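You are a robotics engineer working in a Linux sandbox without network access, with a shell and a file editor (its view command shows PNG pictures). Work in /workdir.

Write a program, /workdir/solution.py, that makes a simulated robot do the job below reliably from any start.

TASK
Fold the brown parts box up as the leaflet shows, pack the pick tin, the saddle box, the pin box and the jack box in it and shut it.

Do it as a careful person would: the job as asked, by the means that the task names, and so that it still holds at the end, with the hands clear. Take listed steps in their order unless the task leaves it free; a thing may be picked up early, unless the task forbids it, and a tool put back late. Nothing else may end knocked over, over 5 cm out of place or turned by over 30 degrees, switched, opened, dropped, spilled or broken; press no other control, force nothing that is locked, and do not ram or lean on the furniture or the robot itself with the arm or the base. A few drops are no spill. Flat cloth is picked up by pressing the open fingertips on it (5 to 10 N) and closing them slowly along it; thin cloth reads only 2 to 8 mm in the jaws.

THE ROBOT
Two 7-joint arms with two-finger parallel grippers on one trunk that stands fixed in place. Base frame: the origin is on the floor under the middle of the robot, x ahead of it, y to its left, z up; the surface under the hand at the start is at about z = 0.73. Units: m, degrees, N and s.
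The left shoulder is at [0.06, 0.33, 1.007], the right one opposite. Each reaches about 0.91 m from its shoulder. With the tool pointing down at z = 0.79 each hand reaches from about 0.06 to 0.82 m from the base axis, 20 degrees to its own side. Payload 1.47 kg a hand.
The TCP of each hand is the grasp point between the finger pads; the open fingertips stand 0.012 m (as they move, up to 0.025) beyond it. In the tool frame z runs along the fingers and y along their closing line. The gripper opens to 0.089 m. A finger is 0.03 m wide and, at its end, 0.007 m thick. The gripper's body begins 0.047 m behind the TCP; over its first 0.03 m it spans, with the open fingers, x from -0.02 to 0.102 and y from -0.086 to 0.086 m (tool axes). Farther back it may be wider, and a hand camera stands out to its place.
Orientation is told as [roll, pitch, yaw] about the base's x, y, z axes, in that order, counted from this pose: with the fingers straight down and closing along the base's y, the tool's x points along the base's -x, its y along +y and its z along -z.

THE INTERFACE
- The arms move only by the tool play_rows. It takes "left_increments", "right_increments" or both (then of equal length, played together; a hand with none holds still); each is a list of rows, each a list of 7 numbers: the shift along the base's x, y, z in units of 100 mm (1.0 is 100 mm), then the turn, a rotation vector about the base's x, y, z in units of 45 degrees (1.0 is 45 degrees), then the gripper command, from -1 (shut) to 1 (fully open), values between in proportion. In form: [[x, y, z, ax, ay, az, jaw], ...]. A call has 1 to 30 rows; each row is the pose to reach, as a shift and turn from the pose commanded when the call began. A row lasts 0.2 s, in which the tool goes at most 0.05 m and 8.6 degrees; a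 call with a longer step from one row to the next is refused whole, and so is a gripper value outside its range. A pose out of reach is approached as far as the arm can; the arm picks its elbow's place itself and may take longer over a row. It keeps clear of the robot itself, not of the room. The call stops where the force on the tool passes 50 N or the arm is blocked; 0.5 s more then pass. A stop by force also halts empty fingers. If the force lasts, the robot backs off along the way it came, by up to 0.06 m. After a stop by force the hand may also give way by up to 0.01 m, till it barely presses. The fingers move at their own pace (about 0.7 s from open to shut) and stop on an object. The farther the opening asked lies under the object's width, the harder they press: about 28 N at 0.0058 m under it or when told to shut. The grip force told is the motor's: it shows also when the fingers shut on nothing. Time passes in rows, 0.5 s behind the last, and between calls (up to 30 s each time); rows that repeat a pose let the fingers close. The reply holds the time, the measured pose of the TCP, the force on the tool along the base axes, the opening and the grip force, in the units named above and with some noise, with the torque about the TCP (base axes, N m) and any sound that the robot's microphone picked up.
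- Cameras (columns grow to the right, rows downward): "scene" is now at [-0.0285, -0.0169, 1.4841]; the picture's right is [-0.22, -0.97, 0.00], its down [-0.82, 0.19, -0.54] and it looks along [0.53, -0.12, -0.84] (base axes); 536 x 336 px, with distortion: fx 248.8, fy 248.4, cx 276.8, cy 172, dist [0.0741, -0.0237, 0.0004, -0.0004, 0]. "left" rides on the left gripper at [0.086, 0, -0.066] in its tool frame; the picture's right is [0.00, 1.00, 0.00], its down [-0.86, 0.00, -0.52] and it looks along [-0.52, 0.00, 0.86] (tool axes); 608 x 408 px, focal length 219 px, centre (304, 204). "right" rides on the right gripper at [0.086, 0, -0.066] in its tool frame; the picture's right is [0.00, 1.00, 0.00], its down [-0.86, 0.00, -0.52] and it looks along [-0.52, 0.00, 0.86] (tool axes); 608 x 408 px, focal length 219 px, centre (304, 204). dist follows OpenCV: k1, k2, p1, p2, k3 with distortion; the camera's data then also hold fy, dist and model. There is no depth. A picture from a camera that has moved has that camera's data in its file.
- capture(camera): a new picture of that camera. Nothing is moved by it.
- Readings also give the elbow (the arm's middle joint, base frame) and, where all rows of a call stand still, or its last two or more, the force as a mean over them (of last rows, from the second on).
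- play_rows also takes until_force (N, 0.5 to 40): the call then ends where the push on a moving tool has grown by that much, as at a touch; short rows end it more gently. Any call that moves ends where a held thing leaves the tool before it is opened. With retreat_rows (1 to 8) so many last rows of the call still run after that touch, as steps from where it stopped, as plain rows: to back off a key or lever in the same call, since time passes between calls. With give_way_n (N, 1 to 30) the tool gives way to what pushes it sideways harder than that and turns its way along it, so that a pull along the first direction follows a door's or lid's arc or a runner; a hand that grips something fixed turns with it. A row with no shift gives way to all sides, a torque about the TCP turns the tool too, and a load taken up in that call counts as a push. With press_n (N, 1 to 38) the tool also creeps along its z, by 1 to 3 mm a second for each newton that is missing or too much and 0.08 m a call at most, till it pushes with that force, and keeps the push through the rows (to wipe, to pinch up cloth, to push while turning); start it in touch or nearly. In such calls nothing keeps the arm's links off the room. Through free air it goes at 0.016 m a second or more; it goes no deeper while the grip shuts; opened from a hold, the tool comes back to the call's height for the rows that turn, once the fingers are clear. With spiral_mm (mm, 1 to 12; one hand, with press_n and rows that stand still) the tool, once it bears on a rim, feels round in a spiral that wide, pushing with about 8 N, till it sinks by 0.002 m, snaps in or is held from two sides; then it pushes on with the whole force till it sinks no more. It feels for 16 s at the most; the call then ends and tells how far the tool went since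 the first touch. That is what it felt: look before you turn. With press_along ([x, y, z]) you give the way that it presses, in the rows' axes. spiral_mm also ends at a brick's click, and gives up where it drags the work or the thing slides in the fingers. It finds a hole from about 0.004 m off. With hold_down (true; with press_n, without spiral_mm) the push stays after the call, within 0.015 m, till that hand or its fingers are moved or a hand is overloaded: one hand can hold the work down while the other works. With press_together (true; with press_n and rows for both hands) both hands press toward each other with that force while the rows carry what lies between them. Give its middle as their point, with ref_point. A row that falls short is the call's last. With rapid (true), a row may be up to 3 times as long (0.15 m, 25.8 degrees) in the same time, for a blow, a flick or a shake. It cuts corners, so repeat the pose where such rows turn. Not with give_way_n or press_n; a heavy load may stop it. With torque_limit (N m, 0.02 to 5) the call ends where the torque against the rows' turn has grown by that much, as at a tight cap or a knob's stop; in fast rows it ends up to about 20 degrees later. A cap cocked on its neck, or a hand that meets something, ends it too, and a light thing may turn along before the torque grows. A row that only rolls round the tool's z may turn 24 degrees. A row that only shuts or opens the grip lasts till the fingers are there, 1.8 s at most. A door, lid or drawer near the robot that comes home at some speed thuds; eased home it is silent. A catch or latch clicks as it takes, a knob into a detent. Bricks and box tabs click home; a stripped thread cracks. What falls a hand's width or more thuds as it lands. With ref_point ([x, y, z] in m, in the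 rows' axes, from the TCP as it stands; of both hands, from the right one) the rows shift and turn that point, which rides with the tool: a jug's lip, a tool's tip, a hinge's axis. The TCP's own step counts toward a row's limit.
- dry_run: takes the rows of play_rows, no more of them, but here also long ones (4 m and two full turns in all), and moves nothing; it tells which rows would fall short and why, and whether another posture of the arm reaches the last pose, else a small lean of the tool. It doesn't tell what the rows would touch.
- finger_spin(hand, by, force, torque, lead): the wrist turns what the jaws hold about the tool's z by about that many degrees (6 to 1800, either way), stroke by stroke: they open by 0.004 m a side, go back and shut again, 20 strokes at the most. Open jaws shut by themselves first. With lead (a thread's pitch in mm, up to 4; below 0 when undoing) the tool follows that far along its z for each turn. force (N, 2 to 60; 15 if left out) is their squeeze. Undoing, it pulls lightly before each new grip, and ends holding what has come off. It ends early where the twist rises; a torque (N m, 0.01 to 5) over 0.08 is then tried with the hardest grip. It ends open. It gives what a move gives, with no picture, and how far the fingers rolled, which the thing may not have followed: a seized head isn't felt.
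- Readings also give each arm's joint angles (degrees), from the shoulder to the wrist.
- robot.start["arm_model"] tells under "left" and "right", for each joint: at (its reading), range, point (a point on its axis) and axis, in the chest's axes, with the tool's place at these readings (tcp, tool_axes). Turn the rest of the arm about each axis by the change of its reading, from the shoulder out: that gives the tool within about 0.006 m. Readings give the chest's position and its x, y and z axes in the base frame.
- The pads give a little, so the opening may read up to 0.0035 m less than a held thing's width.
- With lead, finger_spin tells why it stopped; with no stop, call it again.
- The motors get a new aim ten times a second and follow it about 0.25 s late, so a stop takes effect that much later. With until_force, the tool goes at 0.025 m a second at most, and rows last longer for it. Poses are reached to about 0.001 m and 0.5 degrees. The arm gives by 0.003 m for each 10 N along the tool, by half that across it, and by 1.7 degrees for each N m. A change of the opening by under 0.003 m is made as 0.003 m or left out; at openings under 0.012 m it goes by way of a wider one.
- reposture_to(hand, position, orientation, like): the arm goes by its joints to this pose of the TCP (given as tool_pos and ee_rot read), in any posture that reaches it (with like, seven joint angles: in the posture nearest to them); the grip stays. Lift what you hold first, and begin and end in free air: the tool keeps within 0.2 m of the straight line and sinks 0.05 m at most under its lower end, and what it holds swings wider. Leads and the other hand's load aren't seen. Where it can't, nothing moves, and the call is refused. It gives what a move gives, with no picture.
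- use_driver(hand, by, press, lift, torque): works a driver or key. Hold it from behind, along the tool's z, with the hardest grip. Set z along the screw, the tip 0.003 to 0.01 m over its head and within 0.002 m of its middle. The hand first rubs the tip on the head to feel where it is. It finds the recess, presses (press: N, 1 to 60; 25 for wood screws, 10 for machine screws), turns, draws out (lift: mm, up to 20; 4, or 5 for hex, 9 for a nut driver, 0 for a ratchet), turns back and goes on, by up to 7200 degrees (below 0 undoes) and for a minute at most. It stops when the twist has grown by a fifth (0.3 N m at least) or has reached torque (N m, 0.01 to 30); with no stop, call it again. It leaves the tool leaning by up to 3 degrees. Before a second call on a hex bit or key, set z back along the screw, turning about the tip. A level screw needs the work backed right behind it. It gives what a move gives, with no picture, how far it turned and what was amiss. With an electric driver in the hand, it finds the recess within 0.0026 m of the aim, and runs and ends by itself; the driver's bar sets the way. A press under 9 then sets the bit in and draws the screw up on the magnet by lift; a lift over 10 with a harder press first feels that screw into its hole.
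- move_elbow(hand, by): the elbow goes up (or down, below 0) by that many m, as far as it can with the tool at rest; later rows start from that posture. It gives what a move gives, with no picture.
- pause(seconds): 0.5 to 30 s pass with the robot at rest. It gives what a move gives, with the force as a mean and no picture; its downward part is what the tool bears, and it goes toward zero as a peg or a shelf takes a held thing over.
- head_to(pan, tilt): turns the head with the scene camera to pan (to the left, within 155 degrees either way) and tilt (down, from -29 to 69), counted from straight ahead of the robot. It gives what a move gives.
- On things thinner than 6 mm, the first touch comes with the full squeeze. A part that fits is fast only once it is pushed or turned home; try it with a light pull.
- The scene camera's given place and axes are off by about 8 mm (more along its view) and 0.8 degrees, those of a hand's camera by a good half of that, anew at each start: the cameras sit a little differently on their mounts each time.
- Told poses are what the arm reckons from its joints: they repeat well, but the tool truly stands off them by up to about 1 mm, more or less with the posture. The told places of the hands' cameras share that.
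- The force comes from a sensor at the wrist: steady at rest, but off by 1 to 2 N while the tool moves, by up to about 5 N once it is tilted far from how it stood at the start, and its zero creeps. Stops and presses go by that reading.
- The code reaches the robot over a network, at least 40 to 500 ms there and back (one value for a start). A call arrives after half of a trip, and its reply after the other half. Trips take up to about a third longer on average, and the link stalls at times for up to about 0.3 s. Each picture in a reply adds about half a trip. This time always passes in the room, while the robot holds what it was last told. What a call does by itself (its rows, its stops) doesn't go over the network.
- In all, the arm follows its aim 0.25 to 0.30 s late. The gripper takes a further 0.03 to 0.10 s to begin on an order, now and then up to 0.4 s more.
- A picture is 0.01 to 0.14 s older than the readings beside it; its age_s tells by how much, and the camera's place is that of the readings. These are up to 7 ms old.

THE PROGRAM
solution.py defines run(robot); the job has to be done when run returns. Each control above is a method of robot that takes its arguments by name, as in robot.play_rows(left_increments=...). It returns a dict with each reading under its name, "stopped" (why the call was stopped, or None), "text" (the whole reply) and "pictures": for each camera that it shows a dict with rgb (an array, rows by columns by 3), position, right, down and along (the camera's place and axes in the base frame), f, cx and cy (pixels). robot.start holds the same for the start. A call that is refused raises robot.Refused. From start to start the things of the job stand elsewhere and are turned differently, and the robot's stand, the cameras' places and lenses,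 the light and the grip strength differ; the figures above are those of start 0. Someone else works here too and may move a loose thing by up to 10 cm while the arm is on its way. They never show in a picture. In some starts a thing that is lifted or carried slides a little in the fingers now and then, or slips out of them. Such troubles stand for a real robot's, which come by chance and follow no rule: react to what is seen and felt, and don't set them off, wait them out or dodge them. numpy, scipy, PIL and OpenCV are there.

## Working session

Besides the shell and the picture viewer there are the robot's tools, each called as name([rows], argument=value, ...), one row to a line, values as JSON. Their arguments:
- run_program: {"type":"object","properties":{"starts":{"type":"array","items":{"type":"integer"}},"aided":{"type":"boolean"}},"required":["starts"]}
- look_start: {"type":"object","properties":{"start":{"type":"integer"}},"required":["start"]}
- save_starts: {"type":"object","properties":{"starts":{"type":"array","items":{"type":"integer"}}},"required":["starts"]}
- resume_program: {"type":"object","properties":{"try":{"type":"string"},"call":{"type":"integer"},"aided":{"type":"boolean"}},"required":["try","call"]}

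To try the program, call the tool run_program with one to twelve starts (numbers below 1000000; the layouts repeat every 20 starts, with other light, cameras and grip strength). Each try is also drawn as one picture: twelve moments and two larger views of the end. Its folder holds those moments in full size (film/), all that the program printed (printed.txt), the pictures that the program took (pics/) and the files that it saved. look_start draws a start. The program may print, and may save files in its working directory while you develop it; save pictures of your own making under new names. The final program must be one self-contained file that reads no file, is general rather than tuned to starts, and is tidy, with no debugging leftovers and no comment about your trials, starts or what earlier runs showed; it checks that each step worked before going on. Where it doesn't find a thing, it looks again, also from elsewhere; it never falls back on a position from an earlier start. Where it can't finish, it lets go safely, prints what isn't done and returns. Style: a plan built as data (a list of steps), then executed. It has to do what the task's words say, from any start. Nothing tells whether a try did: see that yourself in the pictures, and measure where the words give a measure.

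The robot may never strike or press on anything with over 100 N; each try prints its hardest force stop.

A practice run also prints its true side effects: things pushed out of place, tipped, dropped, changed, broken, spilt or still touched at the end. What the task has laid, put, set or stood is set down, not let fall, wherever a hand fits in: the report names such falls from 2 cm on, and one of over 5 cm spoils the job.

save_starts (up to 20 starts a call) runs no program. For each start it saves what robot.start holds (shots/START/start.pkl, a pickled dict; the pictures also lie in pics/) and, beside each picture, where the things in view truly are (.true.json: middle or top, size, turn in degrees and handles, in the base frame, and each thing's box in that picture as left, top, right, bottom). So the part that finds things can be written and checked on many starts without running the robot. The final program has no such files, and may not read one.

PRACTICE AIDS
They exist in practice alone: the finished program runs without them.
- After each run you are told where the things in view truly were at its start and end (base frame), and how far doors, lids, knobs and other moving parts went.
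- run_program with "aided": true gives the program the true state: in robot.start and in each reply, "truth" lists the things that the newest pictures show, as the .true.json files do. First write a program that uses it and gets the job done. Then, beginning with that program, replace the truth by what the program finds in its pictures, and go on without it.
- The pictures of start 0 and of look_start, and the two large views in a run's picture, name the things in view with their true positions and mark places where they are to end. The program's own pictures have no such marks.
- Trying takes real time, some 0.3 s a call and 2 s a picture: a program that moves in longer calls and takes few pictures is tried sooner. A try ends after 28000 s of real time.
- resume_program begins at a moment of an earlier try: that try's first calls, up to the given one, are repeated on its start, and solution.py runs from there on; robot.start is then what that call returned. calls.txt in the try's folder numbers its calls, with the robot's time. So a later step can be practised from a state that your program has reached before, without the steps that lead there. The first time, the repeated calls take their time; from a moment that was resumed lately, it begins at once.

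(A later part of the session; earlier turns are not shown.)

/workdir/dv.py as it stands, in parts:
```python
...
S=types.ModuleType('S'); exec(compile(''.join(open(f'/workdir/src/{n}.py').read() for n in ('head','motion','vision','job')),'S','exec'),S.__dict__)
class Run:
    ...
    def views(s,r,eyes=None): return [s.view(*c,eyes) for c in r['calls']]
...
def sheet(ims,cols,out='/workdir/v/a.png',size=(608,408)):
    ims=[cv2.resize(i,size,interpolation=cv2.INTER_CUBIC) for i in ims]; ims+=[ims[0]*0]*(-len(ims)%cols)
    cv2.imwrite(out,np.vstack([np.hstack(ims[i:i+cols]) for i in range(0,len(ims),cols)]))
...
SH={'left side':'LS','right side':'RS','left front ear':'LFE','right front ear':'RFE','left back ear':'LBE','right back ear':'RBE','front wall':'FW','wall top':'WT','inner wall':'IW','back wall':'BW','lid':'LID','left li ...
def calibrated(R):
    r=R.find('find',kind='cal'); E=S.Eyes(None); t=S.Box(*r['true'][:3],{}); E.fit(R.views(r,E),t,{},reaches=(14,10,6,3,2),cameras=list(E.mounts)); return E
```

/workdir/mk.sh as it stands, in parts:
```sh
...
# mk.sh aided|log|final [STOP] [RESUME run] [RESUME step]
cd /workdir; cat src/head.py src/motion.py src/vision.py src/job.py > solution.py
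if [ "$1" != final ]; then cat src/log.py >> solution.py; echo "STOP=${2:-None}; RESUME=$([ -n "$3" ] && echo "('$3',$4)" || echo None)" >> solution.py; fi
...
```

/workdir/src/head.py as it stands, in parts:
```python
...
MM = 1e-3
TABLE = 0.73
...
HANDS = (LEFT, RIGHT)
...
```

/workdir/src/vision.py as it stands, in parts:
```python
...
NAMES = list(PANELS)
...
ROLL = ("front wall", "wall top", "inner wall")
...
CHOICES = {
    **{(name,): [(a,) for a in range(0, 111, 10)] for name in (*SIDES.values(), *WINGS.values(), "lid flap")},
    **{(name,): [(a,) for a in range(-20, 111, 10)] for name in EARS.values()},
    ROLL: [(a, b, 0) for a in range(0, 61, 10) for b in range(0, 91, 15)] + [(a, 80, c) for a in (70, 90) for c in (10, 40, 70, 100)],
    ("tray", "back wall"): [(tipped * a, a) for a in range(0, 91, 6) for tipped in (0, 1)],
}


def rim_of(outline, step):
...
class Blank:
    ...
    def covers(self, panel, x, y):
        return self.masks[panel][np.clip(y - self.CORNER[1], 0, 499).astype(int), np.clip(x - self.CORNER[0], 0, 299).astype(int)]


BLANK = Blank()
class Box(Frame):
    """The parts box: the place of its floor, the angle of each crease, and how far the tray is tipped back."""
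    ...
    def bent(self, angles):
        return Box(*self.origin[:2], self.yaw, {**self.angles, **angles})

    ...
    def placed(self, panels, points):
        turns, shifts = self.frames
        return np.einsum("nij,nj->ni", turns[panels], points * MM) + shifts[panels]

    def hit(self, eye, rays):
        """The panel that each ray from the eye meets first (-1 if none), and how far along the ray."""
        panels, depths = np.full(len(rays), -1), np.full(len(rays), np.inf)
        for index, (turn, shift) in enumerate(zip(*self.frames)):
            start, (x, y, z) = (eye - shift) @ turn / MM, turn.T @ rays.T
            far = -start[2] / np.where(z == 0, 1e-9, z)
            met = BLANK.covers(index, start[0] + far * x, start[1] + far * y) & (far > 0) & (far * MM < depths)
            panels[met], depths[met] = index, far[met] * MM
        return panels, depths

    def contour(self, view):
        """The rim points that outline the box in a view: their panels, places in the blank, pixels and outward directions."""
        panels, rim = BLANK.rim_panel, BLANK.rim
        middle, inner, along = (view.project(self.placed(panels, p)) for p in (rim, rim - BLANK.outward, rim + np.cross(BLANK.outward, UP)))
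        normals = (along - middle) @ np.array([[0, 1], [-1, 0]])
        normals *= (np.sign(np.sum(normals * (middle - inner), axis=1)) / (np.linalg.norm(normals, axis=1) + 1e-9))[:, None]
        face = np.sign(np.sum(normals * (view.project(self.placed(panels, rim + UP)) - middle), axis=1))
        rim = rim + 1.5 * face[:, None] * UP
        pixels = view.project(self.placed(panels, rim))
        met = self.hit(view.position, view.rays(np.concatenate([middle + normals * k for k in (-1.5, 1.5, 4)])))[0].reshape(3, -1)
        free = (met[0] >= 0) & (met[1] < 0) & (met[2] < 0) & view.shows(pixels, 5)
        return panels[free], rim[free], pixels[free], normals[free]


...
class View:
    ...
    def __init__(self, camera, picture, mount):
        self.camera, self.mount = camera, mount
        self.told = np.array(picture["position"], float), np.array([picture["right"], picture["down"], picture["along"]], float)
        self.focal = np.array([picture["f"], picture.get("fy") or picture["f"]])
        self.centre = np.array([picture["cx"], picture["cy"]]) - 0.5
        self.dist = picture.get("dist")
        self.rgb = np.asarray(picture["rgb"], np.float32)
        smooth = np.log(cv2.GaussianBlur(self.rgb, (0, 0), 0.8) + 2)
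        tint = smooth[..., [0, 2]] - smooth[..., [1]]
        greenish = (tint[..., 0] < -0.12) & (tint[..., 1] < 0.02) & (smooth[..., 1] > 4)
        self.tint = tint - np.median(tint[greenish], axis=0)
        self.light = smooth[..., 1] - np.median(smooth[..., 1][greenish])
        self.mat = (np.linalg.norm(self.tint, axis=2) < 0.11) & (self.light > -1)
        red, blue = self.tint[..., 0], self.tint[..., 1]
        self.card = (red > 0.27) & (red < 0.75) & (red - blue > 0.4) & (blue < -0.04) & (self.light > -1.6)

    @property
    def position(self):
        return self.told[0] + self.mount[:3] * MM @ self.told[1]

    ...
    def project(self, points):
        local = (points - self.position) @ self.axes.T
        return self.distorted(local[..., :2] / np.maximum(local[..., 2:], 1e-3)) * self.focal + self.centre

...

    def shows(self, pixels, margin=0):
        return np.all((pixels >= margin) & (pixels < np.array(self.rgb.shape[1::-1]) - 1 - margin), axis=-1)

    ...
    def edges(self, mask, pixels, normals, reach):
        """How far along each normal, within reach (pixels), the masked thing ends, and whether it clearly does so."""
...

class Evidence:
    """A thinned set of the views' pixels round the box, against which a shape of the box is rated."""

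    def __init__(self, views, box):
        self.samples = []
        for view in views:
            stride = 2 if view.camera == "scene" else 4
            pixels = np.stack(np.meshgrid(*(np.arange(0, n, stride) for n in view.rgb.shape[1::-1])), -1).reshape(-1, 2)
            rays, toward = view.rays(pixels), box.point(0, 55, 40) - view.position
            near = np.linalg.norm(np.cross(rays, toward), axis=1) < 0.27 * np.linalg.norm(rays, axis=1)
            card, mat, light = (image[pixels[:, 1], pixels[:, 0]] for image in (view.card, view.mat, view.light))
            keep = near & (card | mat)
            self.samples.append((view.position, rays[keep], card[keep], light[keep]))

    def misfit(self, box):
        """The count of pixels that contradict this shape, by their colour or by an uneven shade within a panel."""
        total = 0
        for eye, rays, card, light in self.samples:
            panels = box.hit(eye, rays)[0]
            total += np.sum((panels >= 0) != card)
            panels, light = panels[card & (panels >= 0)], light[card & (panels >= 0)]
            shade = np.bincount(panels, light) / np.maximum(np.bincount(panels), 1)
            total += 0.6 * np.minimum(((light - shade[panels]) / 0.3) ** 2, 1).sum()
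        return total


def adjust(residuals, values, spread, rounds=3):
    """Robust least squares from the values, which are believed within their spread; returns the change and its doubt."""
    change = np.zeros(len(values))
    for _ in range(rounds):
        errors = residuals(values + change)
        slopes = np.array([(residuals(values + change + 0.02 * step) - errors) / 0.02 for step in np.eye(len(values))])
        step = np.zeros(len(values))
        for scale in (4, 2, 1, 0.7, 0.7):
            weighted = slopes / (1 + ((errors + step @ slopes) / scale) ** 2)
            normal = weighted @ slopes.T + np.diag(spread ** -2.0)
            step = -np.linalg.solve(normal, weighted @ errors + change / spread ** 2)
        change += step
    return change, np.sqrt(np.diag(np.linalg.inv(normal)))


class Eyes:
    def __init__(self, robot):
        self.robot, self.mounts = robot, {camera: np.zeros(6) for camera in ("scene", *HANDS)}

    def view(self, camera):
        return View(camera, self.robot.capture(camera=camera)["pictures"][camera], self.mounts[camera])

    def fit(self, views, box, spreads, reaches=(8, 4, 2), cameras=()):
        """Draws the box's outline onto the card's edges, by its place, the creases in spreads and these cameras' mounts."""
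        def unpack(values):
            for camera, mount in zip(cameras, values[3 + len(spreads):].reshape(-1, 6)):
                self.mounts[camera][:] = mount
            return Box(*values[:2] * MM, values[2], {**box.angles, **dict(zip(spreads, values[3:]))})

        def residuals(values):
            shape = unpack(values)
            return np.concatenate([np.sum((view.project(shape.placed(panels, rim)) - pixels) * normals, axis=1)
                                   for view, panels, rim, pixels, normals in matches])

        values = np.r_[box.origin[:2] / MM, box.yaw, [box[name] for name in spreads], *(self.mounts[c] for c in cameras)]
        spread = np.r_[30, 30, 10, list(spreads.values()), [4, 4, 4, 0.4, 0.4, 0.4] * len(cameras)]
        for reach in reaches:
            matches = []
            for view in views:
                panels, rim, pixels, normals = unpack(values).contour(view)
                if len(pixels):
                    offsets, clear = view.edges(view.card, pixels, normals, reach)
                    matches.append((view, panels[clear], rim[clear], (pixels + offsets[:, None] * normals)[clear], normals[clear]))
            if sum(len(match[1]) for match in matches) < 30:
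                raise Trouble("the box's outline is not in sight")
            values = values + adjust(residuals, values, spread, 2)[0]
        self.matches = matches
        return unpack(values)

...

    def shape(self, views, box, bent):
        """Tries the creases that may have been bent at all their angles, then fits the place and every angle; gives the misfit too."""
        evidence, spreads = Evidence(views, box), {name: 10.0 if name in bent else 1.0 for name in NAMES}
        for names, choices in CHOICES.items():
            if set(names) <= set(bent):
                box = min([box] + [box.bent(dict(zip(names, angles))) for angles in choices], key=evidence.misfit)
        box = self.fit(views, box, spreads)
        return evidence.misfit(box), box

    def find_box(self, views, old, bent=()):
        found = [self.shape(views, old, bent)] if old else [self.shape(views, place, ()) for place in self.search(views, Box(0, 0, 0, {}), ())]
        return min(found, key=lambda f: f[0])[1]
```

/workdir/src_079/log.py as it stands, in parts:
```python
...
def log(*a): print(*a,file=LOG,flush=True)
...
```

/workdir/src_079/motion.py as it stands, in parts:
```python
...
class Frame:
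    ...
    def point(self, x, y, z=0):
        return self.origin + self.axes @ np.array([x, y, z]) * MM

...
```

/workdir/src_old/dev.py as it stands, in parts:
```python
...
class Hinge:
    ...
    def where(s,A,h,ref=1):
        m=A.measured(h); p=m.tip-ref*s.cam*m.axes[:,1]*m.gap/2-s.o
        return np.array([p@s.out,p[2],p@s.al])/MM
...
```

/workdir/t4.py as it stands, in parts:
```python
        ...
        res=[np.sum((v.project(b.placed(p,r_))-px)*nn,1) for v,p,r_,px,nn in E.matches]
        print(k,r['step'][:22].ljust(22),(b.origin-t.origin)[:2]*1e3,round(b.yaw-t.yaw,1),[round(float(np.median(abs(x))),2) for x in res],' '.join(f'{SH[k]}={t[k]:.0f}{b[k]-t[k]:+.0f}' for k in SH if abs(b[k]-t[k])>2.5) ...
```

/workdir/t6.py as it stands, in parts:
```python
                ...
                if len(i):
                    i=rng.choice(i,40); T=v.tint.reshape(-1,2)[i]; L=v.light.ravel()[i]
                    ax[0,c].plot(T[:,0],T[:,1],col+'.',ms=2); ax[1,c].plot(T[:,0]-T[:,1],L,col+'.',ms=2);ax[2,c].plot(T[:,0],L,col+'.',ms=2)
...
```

View /workdir/v/a.png

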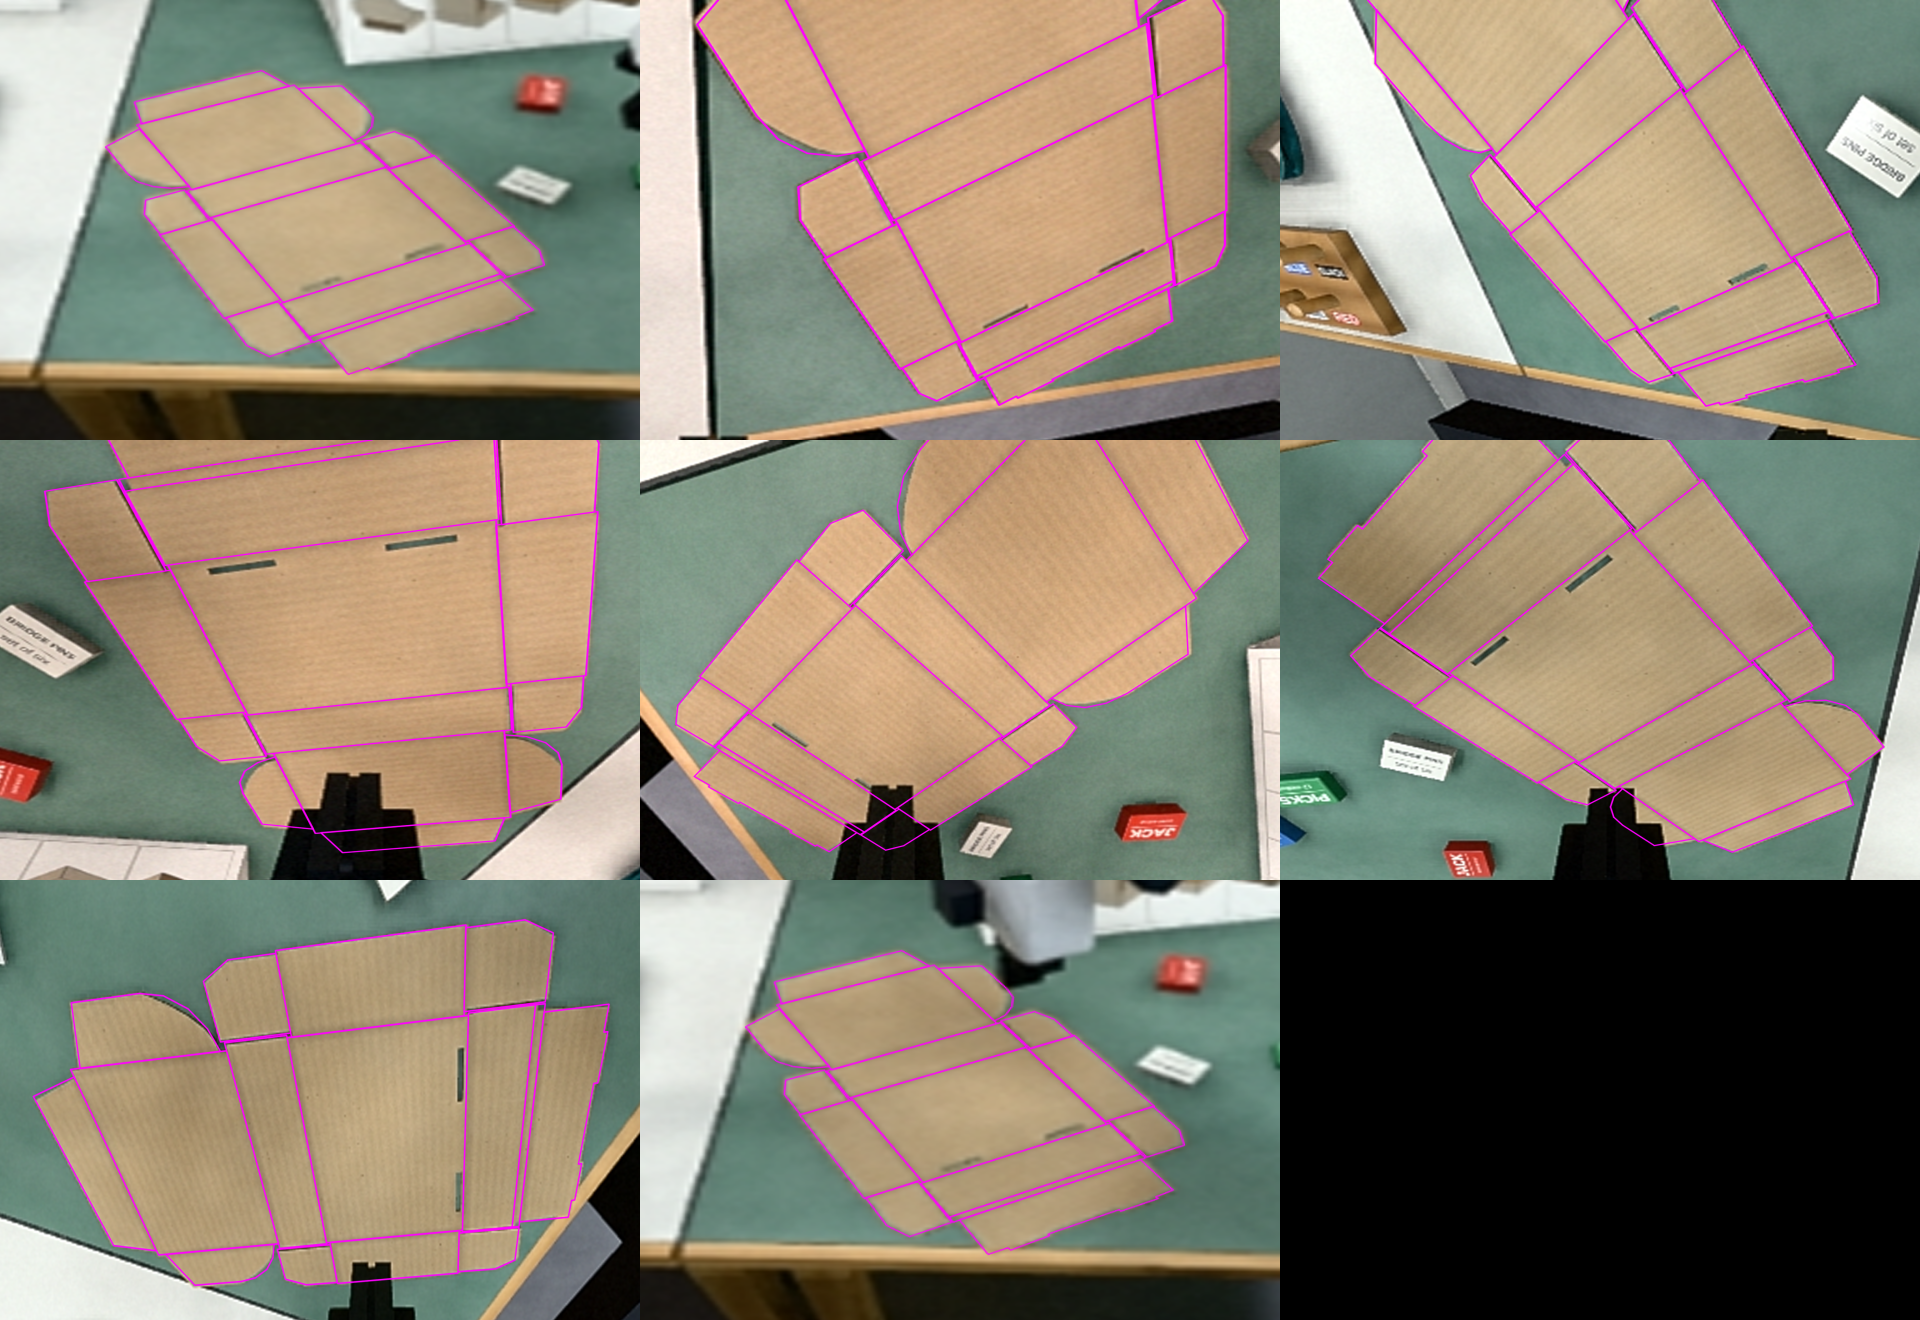

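```bash
cd /workdir && cat >> dv.py <<'E'
class Plot:
    def __init__(s,xl,yl,size=(500,400)):
        s.xl,s.yl,s.size=xl,yl,size; s.im=np.full((size[1],size[0],3),255,np.uint8)
        for x in np.arange(np.ceil(xl[0]*5),xl[1]*5)/5: p=s.at(x,yl[0]); cv2.line(s.im,(p[0],0),(p[0],size[1]),(220,)*3); cv2.putText(s.im,f'{x:.1f}',(p[0]-10,size[1]-4),0,.35,(0,0,0))
        for y in np.arange(np.ceil(yl[0]*5),yl[1]*5)/5: p=s.at(xl[0],y); cv2.line(s.im,(0,p[1]),(size[0],p[1]),(220,)*3); cv2.putText(s.im,f'{y:.1f}',(2,p[1]),0,.35,(0,0,0))
    def at(s,x,y): return int((x-s.xl[0])/(s.xl[1]-s.xl[0])*s.size[0]),int((s.yl[1]-y)/(s.yl[1]-s.yl[0])*s.size[1])
    def plot(s,X,Y,c):
        for x,y in zip(X,Y): cv2.circle(s.im,s.at(x,y),1,{'b':(255,0,0),'r':(0,0,255),'g':(0,160,0),'k':(0,0,0),'m':(255,0,255),'c':(200,200,0),'y':(0,170,255)}[c],-1)
E
sed -i '/matplotlib/d; s/^f,ax=.*;/ax=np.array([[Plot((-.5,1),(-1,.5)) for c in range(3)],[Plot((-.6,1.8),(-2.5,1)) for c in range(3)]]);/; s/,col+.\..,ms=2)/,col)/g; s/;ax\[2,c\].*//; /^for a in ax/d; s/^P.tight.*/sheet([a.im for a in ax.ravel()],3,size=(500,400))/; s/rng.choice(i,40)/rng.choice(i,20)/' t6.py && python3 t6.py
```

```text
(no output)
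```

View /workdir/v/a.png

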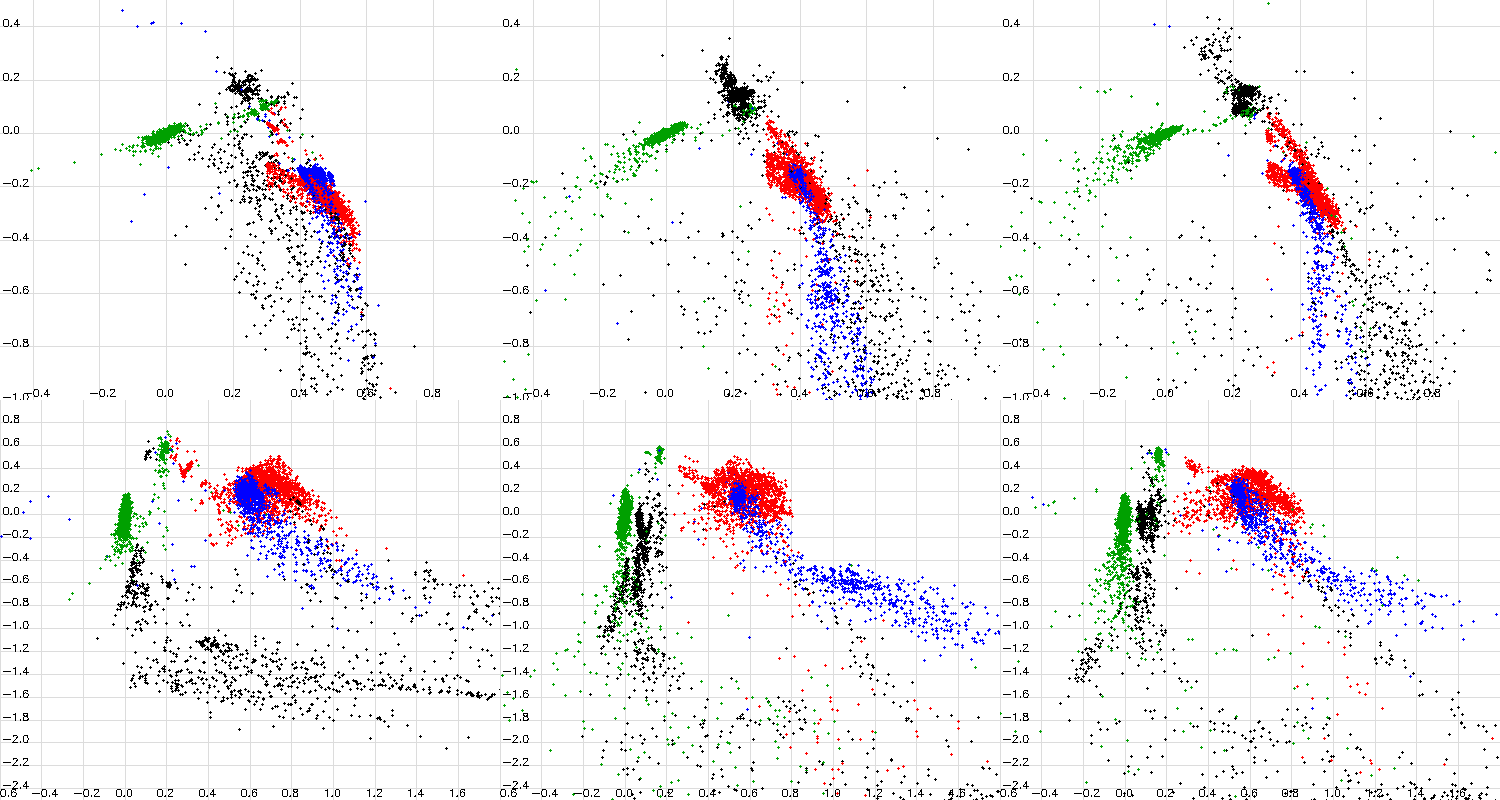

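```bash
cd /workdir && python3 - <<'E'
s=open('src/vision.py').read()
s=s.replace('''    ("tray", "back wall"): [(tipped * a, a) for a in range(0, 91, 6) for tipped in (0, 1)],
''','''    ("tray", "back wall"): [(tipped * a, a) for a in range(0, 91, 6) for tipped in (0, 1)],
    ("tray", "back wall", "lid"): [(0, a, b) for a in (45, 60, 75, 90) for b in range(15, 91, 15)],
    ("tray", "back wall", "lid", "lid flap"): [(0, 89, 91, 88)],
''')
s=s.replace('''        self.card = (red > 0.27) & (red < 0.75) & (red - blue > 0.4) & (blue < -0.04) & (self.light > -1.6)
''','''        self.card = (red > 0.25) & (red < 0.75) & (red - blue > 0.36) & (blue < -0.04) & (self.light > -1.5)
        self.plain = (red - blue < 0.26) & (self.light > -1.1)
''')
s=s.replace('''    def shows(self''','''    def ground(self, rays):
        """Where these rays meet the table's plane."""
        return self.position + rays * (self.position[2] - TABLE) / np.maximum(-rays[:, 2:], 1e-3)

    def shows(self''')
a=s.index('class Evidence:'); b=s.index('def adjust(')
s=s[:a]+'''class Evidence:
    """A thinned set of the views' pixels round the box, against which a shape of the box is rated."""

    def __init__(self, views, box, on_wood):
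        self.samples = []
        for view in views:
            stride = 2 if view.camera == "scene" else 4
            pixels = np.stack(np.meshgrid(*(np.arange(0, n, stride) for n in view.rgb.shape[1::-1])), -1).reshape(-1, 2)
            rays, toward = view.rays(pixels), box.point(0, 55, 40) - view.position
            near = np.linalg.norm(np.cross(rays, toward), axis=1) < 0.27 * np.linalg.norm(rays, axis=1)
            card, plain, light = (image[pixels[:, 1], pixels[:, 0]] for image in (view.card, view.plain, view.light))
            keep = near & (card | plain) & ~on_wood(view, rays)
            keep &= card | (cv2.dilate(view.card.astype(np.uint8), np.ones((31, 31)))[pixels[:, 1], pixels[:, 0]] > 0) | (pixels.sum(axis=1) % (4 * stride) == 0)
            self.samples.append((view.position, rays[keep], card[keep], light[keep]))

    def misfit(self, box):
        """The count of pixels that contradict this shape, by their colour or by an uneven shade within a panel."""
        total = 0
        for eye, rays, card, light in self.samples:
            panels = box.hit(eye, rays)[0]
            total += np.sum((panels >= 0) != card)
            panels, light = panels[card & (panels >= 0)], light[card & (panels >= 0)]
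            shade = np.bincount(panels, light) / np.maximum(np.bincount(panels), 1)
            total += 0.6 * np.minimum(((light - shade[panels]) / 0.3) ** 2, 1).sum()
        return total


'''+s[b:]
s=s.replace('''for camera in ("scene", *HANDS)}

    def view(''','''for camera in ("scene", *HANDS)}
        self.table_edge = -1.0

    def on_wood(self, view, rays):
        """Whether these rays end on the table's near edge, which has the card's colour."""
        return np.abs(view.ground(rays)[:, 0] - self.table_edge + 0.015) < 0.027

    def view(''')
s=s.replace('''                    matches.append((view''','''                    clear &= ~self.on_wood(view, view.rays(pixels))
                    self.offered += len(pixels)
                    matches.append((view''').replace("            matches = []\n","            matches = []; self.offered = 0\n")
a=s.index('    def shape(')
s=s[:a]+'''    def shape(self, views, box, bent):
        """Tries each crease at all its angles, then fits the place and the angles closely; gives the misfit too."""
        evidence = Evidence(views, box, self.on_wood)
        for names in sorted(CHOICES, key=lambda names: -np.isin(names, bent).mean()):
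            best = min((box.bent(dict(zip(names, angles))) for angles in CHOICES[names]), key=evidence.misfit)
            gain = evidence.misfit(box) - evidence.misfit(best)
            if gain > (8 if set(names) & set(bent) else 40):
                self.gains.append((names, round(gain), [best[n] for n in names]))
                box = best
        spreads = {name: 10.0 if name in bent and name != "inner wall" else 1.0 for name in NAMES}
        box = self.fit(views, box, {**spreads, "tray": 10.0 if box.tipped else 0.1})
        return evidence.misfit(box) / sum(len(s[1]) for s in evidence.samples), box

    def find_box(self, views, old, bent=()):
        self.gains = []
        found = [self.shape(views, old, bent)]
        self.quality = found[0][0]
        return min(found, key=lambda f: f[0])[1]
'''
open('src/vision.py','w').write(s)
d=open('dv.py').read()
d=d.replace("cameras=list(E.mounts)); return E","cameras=list(E.mounts)); E.table_edge=float([l for l in open(R.dir+'/log.txt') if l.startswith('mat ')][0].split()[1]); return E")
open('dv.py','w').write(d)
E
cat > t7.py <<'E'
from dv import *
for n in sys.argv[1:]:
    R=Run(n); E=calibrated(R); print(n); b=None; pt=None
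    for k,r in enumerate(R.rec):
        if r['kind']!='box' or r['step'].startswith('set the') and 'tray' not in r['step'] or not r['old']: continue
        vs=R.views(r,E); t=S.Box(*r['true']); t0=time.time()
        b=E.find_box(vs,S.Box(*r['old'][:3],b.angles if b else {}),r['bent'])
        res=np.concatenate([np.sum((v.project(b.placed(p,r_))-px)*nn,1) for v,p,r_,px,nn in E.matches])
        print(k,r['step'][:18].ljust(18),(b.origin-t.origin)[:2]*1e3,round(b.yaw-t.yaw,1),f'q{E.quality:.2f} s{(abs(res)<1).sum()/E.offered:.2f}',' '.join(f'{SH[k]}={t[k]:.0f}{b[k]-t[k]:+.0f}' for k in SH if abs(b[k]-t[k])>(2.5 if 'ear' not in k and k not in S.ROLL[1:] else 10)),'|',' '.join(f"{'/'.join(SH[x] for x in g[0])}:{g[1]}>{g[2]}".replace(' ','') for g in E.gains),round(time.time()-t0,1))
E
python3 t7.py 078_start16 > o1.txt & python3 t7.py 077_start4; wait; cat o1.txt
```

```text
077_start4
6 find the blank     [-1.1 -0.2] -0.1 q0.05 s0.86  |  1.0
33 raise the first si [-0.4  0.2] -0.1 q0.07 s0.77  | LS:146>[50] 0.9
35 raise the second s [-0.8 -0.5] -0.0 q0.07 s0.77  | LS:18>[40] RS:149>[40] 0.9
37 crease the sides   [-0.9 -0.1] -0.2 q0.08 s0.78  | LS:189>[80] RS:270>[80] LBE:12>[-10] 0.9
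39 turn the front to  [-0.6 -0. ] 0.0 q0.11 s0.76  |  0.9
41 fold the back ears [-0.2  0.1] 0.2 q0.11 s0.77 LS=83+3 RS=83+3 | LBE:37>[80] RBE:113>[80] 0.9
43 fold the front ear [-0.5 -0.1] 0.1 q0.12 s0.81 LS=83+3 RS=83+3 | LFE:44>[80] RFE:123>[80] 0.9
45 crease the wall to [-0.4 -0.1] 0.0 q0.12 s0.76 LS=83+3 | FW/WT/IW:218>[10,45,0] 0.9
48 raise the front wa [-0.6 -0.2] 0.1 q0.13 s0.74 LS=80+6 RS=79+4 | FW/WT/IW:180>[30,45,0] 0.8
50 roll the inner wal [-0.9 -0.2] 0.1 q0.13 s0.75 LFE=90-16 RFE=90-14 WT=75-16 IW=104-34 | FW/WT/IW:415>[90,80,70] RS:62>[90] 0.8
52 press the tabs hom [-0.6 -0.2] 0.2 q0.13 s0.75 LFE=90-15 RFE=90-12 WT=80-22 IW=99-29 | FW/WT/IW:15>[90,80,70] 0.8
54 fold the back wall [-1.6  2.5] -0.5 q0.13 s0.60 LFE=90-13 WT=79-20 IW=100-30 LID=8-11 FL=0+25 | TR/BW:506>[42,42] FL:63>[30] 0.8
56 fold the lid's fla [-1.1  2.6] -0.3 q0.11 s0.65 LFE=90-12 RFE=90-11 FW=90-3 WT=79-19 IW=100-30 BW=41+3 LID=6-7 FL=47+7 | FL:68>[60] 0.8
58 turn the wings to  [-1.7  1. ] 0.2 q0.07 s0.69 LFE=90-11 WT=79-19 IW=100-30 BW=41+3 LID=6-6 FL=47+5 |  0.8
60 fold the left lid  [-2.1 -0.1] -0.1 q0.08 s0.75 LFE=90-11 FW=90+4 WT=79-19 IW=100-30 LID=6-5 FL=47+3 | LW:112>[90] 0.8
62 fold the right lid [-0.3  0. ] -0.4 q0.10 s0.83 BW=39+4 | RW:53>[90] TR/BW:1833>[0,42] FW/WT/IW:81>[90,80,100] 0.8
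64 bring the tray to  [-0.6  0.4] -0.3 q0.11 s0.79 LW=90+3 RW=92+3 |  0.8
66 make sure of the t [-0.5  0.7] -0.1 q0.11 s0.78 WT=79-16 IW=100-30 LW=90+3 RW=92+4 | FW/WT/IW:10>[90,80,70] 0.8
73 pack the saddle bo [-0.6  0.3] -0.1 q0.12 s0.79 FW=90+3 WT=79-16 IW=100-30 LW=90+3 RW=92+4 |  0.8
80 pack the pin box   [-0.6  0.5] -0.1 q0.13 s0.79 WT=79-16 IW=100-30 LW=90+3 RW=92+5 |  0.8
86 pack the pick tin  [-0.6  0.5] -0.0 q0.13 s0.80 WT=79-16 IW=100-30 LW=90+3 RW=92+5 |  0.8
93 pack the pick tin  [-0.5  0.6] -0.1 q0.14 s0.80 WT=79-16 IW=100-30 LW=90+3 RW=92+6 |  0.8
100 pack the jack box  [-0.4  0.4] -0.2 q0.13 s0.81 RS=90+3 FW=90+3 WT=79-16 IW=100-30 LW=90+3 RW=92+6 |  0.8
103 shut the lid       [-0.5  0.1] -0.2 q0.11 s0.81 LS=90-4 LBE=89-13 RBE=89-10 WT=79-16 IW=100-30 LW=90+3 RW=92+6 FL=86-10 | FL:44>[110] TR/BW/LID/FL:656>[0,89,91,88] 0.8
078_start16
6 find the blank     [0.  1.3] 0.4 q0.07 s0.76  |  1.0
39 raise the first si [0.2 0.8] 0.4 q0.06 s0.79 LS=49-3 | LS:286>[50] 1.1
41 raise the second s [-0.4  1.1] 0.3 q0.07 s0.78 LS=48-4 RS=44-3 LID=-0+3 LW=0-3 RW=0-3 | RS:215>[40] 1.0
43 crease the sides   [-0.3  1.1] 0.5 q0.08 s0.76 LID=-0+3 LW=0-3 RW=0-3 | LS:336>[80] RS:351>[80] LBE:14>[-10] RBE:13>[-10] LFE:18>[-10] RFE:19>[-10] 1.0
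45 turn the front to  [0.8 1.2] 0.4 q0.08 s0.93  |  1.0
47 fold the back ears [1.1 0.9] 0.4 q0.08 s0.94  | LBE:75>[80] RBE:112>[80] 1.0
49 fold the front ear [0.8 0.8] 0.3 q0.08 s0.95  | LFE:75>[90] RFE:140>[80] 1.0
51 crease the wall to [1.1 1.1] 0.4 q0.09 s0.94  | FW/WT/IW:243>[0,60,0] 1.0
54 raise the front wa [0.9 0.8] 0.4 q0.09 s0.94  | FW/WT/IW:276>[30,60,0] 1.0
56 roll the inner wal [0.7 0.7] 0.3 q0.09 s0.92 LFE=90-11 FW=90+3 WT=78-20 IW=101-31 | FW/WT/IW:552>[90,80,70] RS:72>[90] 0.9
58 press the tabs hom [0.6 0.9] 0.3 q0.09 s0.94 LFE=90-10 FW=89+3 WT=85-27 IW=94-24 | FW/WT/IW:33>[90,80,70] 0.9
60 fold the back wall [1.1 4.6] 0.2 q0.09 s0.59 RBE=85-13 WT=80-21 IW=99-29 BW=43+5 LID=13-15 FL=0+33 | TR/BW:639>[42,42] FL:84>[40] 0.9
62 fold the lid's fla [0.  4.2] 0.1 q0.08 s0.74 LS=89+3 RBE=85-12 WT=80-21 IW=99-29 BW=41+4 LID=10-8 FL=42+5 | FL:13>[40] 0.9
64 turn the wings to  [0.4 3.1] 0.9 q0.07 s0.80 LS=89+3 RBE=85-13 WT=80-20 IW=99-29 BW=41+3 LID=10-5 FL=42+3 |  0.9
66 fold the left lid  [0.3 1.9] 0.6 q0.08 s0.84 LS=89+3 RBE=85-13 FW=90+3 WT=80-20 IW=99-29 LID=9-3 | LW:145>[100] 0.9
68 fold the right lid [0.7 2.6] 0.7 q0.08 s0.86 LS=89+3 RBE=85-12 WT=80-19 IW=99-29 | RW:142>[80] 0.9
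70 set the tray down  [0.8 0.4] 0.5 q0.09 s0.83 RBE=85-12 FW=90+5 WT=80-18 IW=99-29 | TR/BW:1737>[0,36] 0.9
72 make sure of the t [ 0.7 -0. ] 0.6 q0.09 s0.85 RBE=85-12 FW=90+5 WT=80-18 IW=98-29 LW=86+3 | FW/WT/IW:32>[90,80,70] 0.9
79 pack the saddle bo [ 0.5 -0.4] 0.5 q0.09 s0.84 RBE=85-12 FW=90+6 WT=80-18 IW=98-29 LW=86+3 |  0.9
86 pack the pin box   [ 0.5 -0.4] 0.5 q0.10 s0.85 RBE=85-12 FW=90+6 WT=80-18 IW=98-29 LW=86+4 |  0.9
93 pack the pick tin  [ 0.6 -0.2] 0.5 q0.11 s0.83 RBE=85-12 FW=90+6 WT=80-18 IW=98-29 LW=86+4 |  0.9
100 pack the jack box  [ 0.6 -0.4] 0.5 q0.10 s0.85 RBE=85-12 FW=90+6 WT=80-18 IW=98-29 LW=86+4 |  0.9
103 shut the lid       [0.9 0.2] 0.7 q0.07 s0.87 LBE=90-10 RBE=90-15 FW=90+4 WT=81-17 IW=98-28 FL=88-4 | FL:43>[0] TR/BW/LID/FL:758>[0,89,91,88] 0.8
```

```bash
cd /workdir && python3 - <<'E'
s=open('src/vision.py').read()
a=s.index('    def hit('); b=s.index('    def contour(')
s=s[:a]+'''    def hit(self, eye, rays):
        """The panel that each ray from the eye meets first, or -1."""
        panels, depths = np.full(len(rays), -1), np.full(len(rays), np.inf)
        for index, (turn, shift) in enumerate(zip(*self.frames)):
            start, (x, y, z) = (eye - shift) @ turn / MM, turn.T @ rays.T
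            far = (np.array([[1.3], [-1.3]]) - start[2]) / np.where(z == 0, 1e-9, z)
            met = BLANK.covers(index, start[0] + far * x, start[1] + far * y).any(axis=0) & (far[0] > 0) & (far[0] < depths)
            panels[met], depths[met] = index, far[0, met]
        return panels

'''+s[b:]
s=s.replace("for k in (-1.5, 1.5, 4)])))[0].reshape(3, -1)","for k in (-1, 1.5, 4)]))).reshape(3, -1)").replace("[middle + normals * k for","[pixels + normals * k for")
s=s.replace("panels = box.hit(eye, rays)[0]","panels = box.hit(eye, rays)")
s=s.replace('''    ("tray", "back wall"): [(tipped * a, a) for a in range(0, 91, 6) for tipped in (0, 1)],
    ("tray", "back wall", "lid"): [(0, a, b) for a in (45, 60, 75, 90) for b in range(15, 91, 15)],
''','''    ("tray", "back wall", "lid"): [(tipped * a, a, b) for a in range(0, 61, 6) for tipped in (0, 1) for b in (0, 10)]
    + [(0, a, b) for a in (45, 60, 75, 90) for b in range(15, 91, 15)],
''')
a=s.index('    def shape('); b=s.index('    def find_box(')
s=s[:a]+'''    def shape(self, views, box, bent):
        """Tries the creases at all their angles and fits the place and the angles closely, in turns; gives the misfit too."""
        evidence = Evidence(views, box, self.on_wood)
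        for _ in range(3):
            before = box
            for names in sorted(CHOICES, key=lambda names: -np.isin(names, bent).mean()):
                best = min((box.bent(dict(zip(names, angles))) for angles in CHOICES[names]), key=evidence.misfit)
                gain = evidence.misfit(box) - evidence.misfit(best)
                if gain > (12 if set(names) & set(bent) else 40):
                    self.gains.append((names, round(gain), [best[n] for n in names]))
                    box = best
            if box is before and _:
                break
            spreads = {name: 10.0 if name in bent and name != "inner wall" else 1.0 for name in NAMES}
            spreads.update({"tray": 10.0, "back wall": 10.0, "lid": 10.0} if box.tipped else {"tray": 0.1})
            box, same = self.fit(views, box, spreads), box is before
            if same:
                break
        return evidence.misfit(box) / sum(len(s[1]) for s in evidence.samples), box

'''+s[b:]
open('src/vision.py','w').write(s)
E
export OMP_NUM_THREADS=1 OPENBLAS_NUM_THREADS=1; python3 t7.py 078_start16 > o1.txt & python3 t7.py 077_start4 | sed -n '9,30p'; wait; sed -n '9,30p' o1.txt
```

```text
45 crease the wall to [-0.3 -0.1] 0.1 q0.12 s0.76 LS=83+3 | FW/WT/IW:210>[0,60,0] 3.0
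48 raise the front wa [-0.3 -0.2] 0.2 q0.13 s0.72 LS=80+6 RS=79+4 | FW/WT/IW:181>[30,45,0] 3.2
50 roll the inner wal [-0.7 -0.2] 0.1 q0.13 s0.75 LS=90-3 LFE=90-15 RFE=90-12 IW=104-34 | FW/WT/IW:415>[90,80,70] RS:49>[90] 3.1
52 press the tabs hom [-0.5 -0.2] 0.2 q0.13 s0.76 LFE=90-12 WT=80-23 IW=99-29 |  1.5
54 fold the back wall [-1.8  0.5] -0.4 q0.13 s0.68 LFE=90-10 WT=79-20 IW=100-30 RW=0-3 | TR/BW/LID:658>[42,42,10] 2.6
56 fold the lid's fla [-1.3  0.1] -0.3 q0.11 s0.70 WT=79-20 IW=100-30 RW=0-3 | FL:53>[30] TR/BW/LID:30>[36,36,10] 2.4
58 turn the wings to  [-1.3  0.6] 0.2 q0.07 s0.75 FW=90+3 WT=79-20 IW=100-30 |  1.3
60 fold the left lid  [-1.8 -0.3] -0.2 q0.08 s0.78 FW=90+4 IW=100-30 LID=6-3 | LW:114>[90] FW/WT/IW:47>[90,80,70] 4.0
62 fold the right lid [ 0.1 -0.1] -0.3 q0.10 s0.81  | RW:48>[100] TR/BW/LID:1884>[0,36,10] FW/WT/IW:41>[90,80,100] 2.8
64 bring the tray to  [-0.5  0.2] -0.3 q0.11 s0.79 LW=90+3 |  1.4
66 make sure of the t [-0.4  0.5] -0.1 q0.12 s0.78 FW=90+3 WT=79-17 LW=90+3 RW=92+3 |  1.3
73 pack the saddle bo [-0.6  0.2] -0.1 q0.12 s0.79 FW=90+3 WT=79-17 LW=90+3 RW=92+4 |  1.3
80 pack the pin box   [-0.5  0.4] -0.1 q0.13 s0.79 FW=90+3 WT=79-17 LW=90+3 RW=92+5 |  1.3
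86 pack the pick tin  [-0.6  0.5] -0.0 q0.13 s0.80 FW=90+3 WT=79-17 LW=90+3 RW=92+5 |  1.6
93 pack the pick tin  [-0.4  0.4] -0.1 q0.14 s0.80 FW=90+3 WT=79-17 LW=90+3 RW=92+5 |  1.4
100 pack the jack box  [-0.3  0.3] -0.1 q0.13 s0.80 FW=90+3 WT=79-18 LW=90+3 RW=92+6 |  1.5
103 shut the lid       [-0.4  0.1] -0.1 q0.11 s0.83 LS=90-4 LBE=89-13 RBE=89-10 WT=79-17 LW=90+3 RW=92+6 FL=86-10 | FL:41>[110] TR/BW/LID/FL:687>[0,89,91,88] 2.8
51 crease the wall to [1.1 1.1] 0.4 q0.09 s0.95  | FW/WT/IW:247>[0,60,0] 2.7
54 raise the front wa [1.  0.8] 0.5 q0.09 s0.93  | FW/WT/IW:293>[30,60,0] 3.3
56 roll the inner wal [0.7 0.8] 0.3 q0.09 s0.92 FW=90+3 IW=101-31 | FW/WT/IW:544>[90,80,70] RS:60>[90] 3.2
58 press the tabs hom [0.5 0.9] 0.3 q0.09 s0.95 FW=89+3 WT=85-22 IW=94-24 |  1.6
60 fold the back wall [0.9 2.8] 0.2 q0.09 s0.79 RS=89-3 RBE=85-12 WT=80-16 IW=99-29 | TR/BW/LID:879>[42,42,10] 2.9
62 fold the lid's fla [0.  3.2] 0.0 q0.08 s0.77 RBE=85-12 WT=80-16 IW=99-29 | FL:41>[30] 2.5
64 turn the wings to  [0.6 3. ] 1.0 q0.07 s0.82 LS=89+3 RBE=85-13 WT=80-15 IW=99-29 |  1.4
66 fold the left lid  [0.3 1.9] 0.6 q0.08 s0.85 LS=89+3 RBE=85-13 FW=90+3 WT=80-15 IW=99-29 | LW:143>[100] 2.7
68 fold the right lid [0.6 2.5] 0.7 q0.08 s0.86 LS=89+3 RBE=85-12 WT=80-15 IW=99-29 | RW:142>[80] 2.8
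70 set the tray down  [0.8 0.5] 0.5 q0.09 s0.84 RBE=85-12 FW=90+4 IW=99-30 | TR/BW/LID:1775>[0,36,10] FW/WT/IW:43>[90,80,70] 4.1
72 make sure of the t [ 0.6 -0.1] 0.6 q0.09 s0.85 RBE=85-12 FW=90+6 WT=80-17 IW=98-29 LW=86+3 |  1.4
79 pack the saddle bo [ 0.4 -0.4] 0.5 q0.09 s0.85 RBE=85-12 FW=90+6 WT=80-18 IW=98-29 LW=86+3 |  1.5
86 pack the pin box   [ 0.5 -0.4] 0.5 q0.10 s0.85 RBE=85-12 FW=90+6 WT=80-18 IW=98-29 LW=86+4 |  1.5
93 pack the pick tin  [ 0.6 -0.1] 0.5 q0.11 s0.85 RBE=85-12 FW=90+6 WT=80-18 IW=98-29 LW=86+4 |  1.6
100 pack the jack box  [ 0.5 -0.3] 0.5 q0.10 s0.86 LS=89+3 RBE=85-12 FW=90+6 WT=80-18 IW=98-29 LW=86+4 |  1.4
103 shut the lid       [0.8 0.2] 0.7 q0.07 s0.88 RBE=90-14 FW=90+4 WT=81-18 IW=98-29 FL=88-5 | FL:51>[0] TR/BW/LID/FL:795>[0,89,91,88] 2.9
```

```bash
cd /workdir && cat >> dv.py <<'E'
def drawm(v,b,E,size=(950,650)):
    im=cv2.resize(v.rgb[...,::-1].astype(np.uint8),None,fx=4,fy=4,interpolation=cv2.INTER_CUBIC); p,r,px,n=b.contour(v); off,ok=v.edges(v.card,px,n,3)
    for a,nn,o,k in zip(px,n,off,ok):
        cv2.circle(im,tuple(np.int32((a+.5)*4)),2,(255,0,255) if k else (0,0,0),-1)
        if k: cv2.line(im,tuple(np.int32((a+.5)*4)),tuple(np.int32((a+nn*o*5+.5)*4)),(0,255,255),2)
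    lo=np.maximum(px.min(0)-12,0).astype(int)*4; hi=(px.max(0)+12).astype(int)*4
    return cv2.resize(im[lo[1]:hi[1],lo[0]:hi[0]],size,interpolation=cv2.INTER_AREA)
E
cat > t8.py <<'E'
from dv import *
ims=[]
for n,k in (('077_start4',48),('078_start16',62)):
    R=Run(n); E=calibrated(R); r=R.rec[k]; vs=R.views(r,E); t=S.Box(*r['true']); b=E.fit(vs,t,{}); print((b.origin-t.origin)*1e3,t.angles); ims+=[drawm(v,b,E) for v in vs[1:]]
sheet(ims,2,size=(950,650))
E
python3 t8.py
```

```text
[-0.4 -0.3  0. ] {'left side': 79.9, 'right side': 78.6, 'left front ear': 77.3, 'right front ear': 75.4, 'left back ear': 77.2, 'front wall': 28.5, 'wall top': 52.3, 'inner wall': -0.0, 'back wall': 0.0, 'left lid wing': 0.5, 'lid': -0.0, 'tray': 0, 'right back ear': 75.8, 'lid flap': 0.0, 'right lid wing': 0.2}
[0.2 2.8 0. ] {'left side': 88.8, 'right side': 88.8, 'right front ear': 89.6, 'left back ear': 84.9, 'right back ear': 84.9, 'front wall': 89.5, 'wall top': 79.7, 'back wall': 41.3, 'lid': 10.1, 'right lid wing': 0.4, 'left front ear': 89.6, 'inner wall': 99.3, 'left lid wing': 0.8, 'tray': 41, 'lid flap': 42.5}
```

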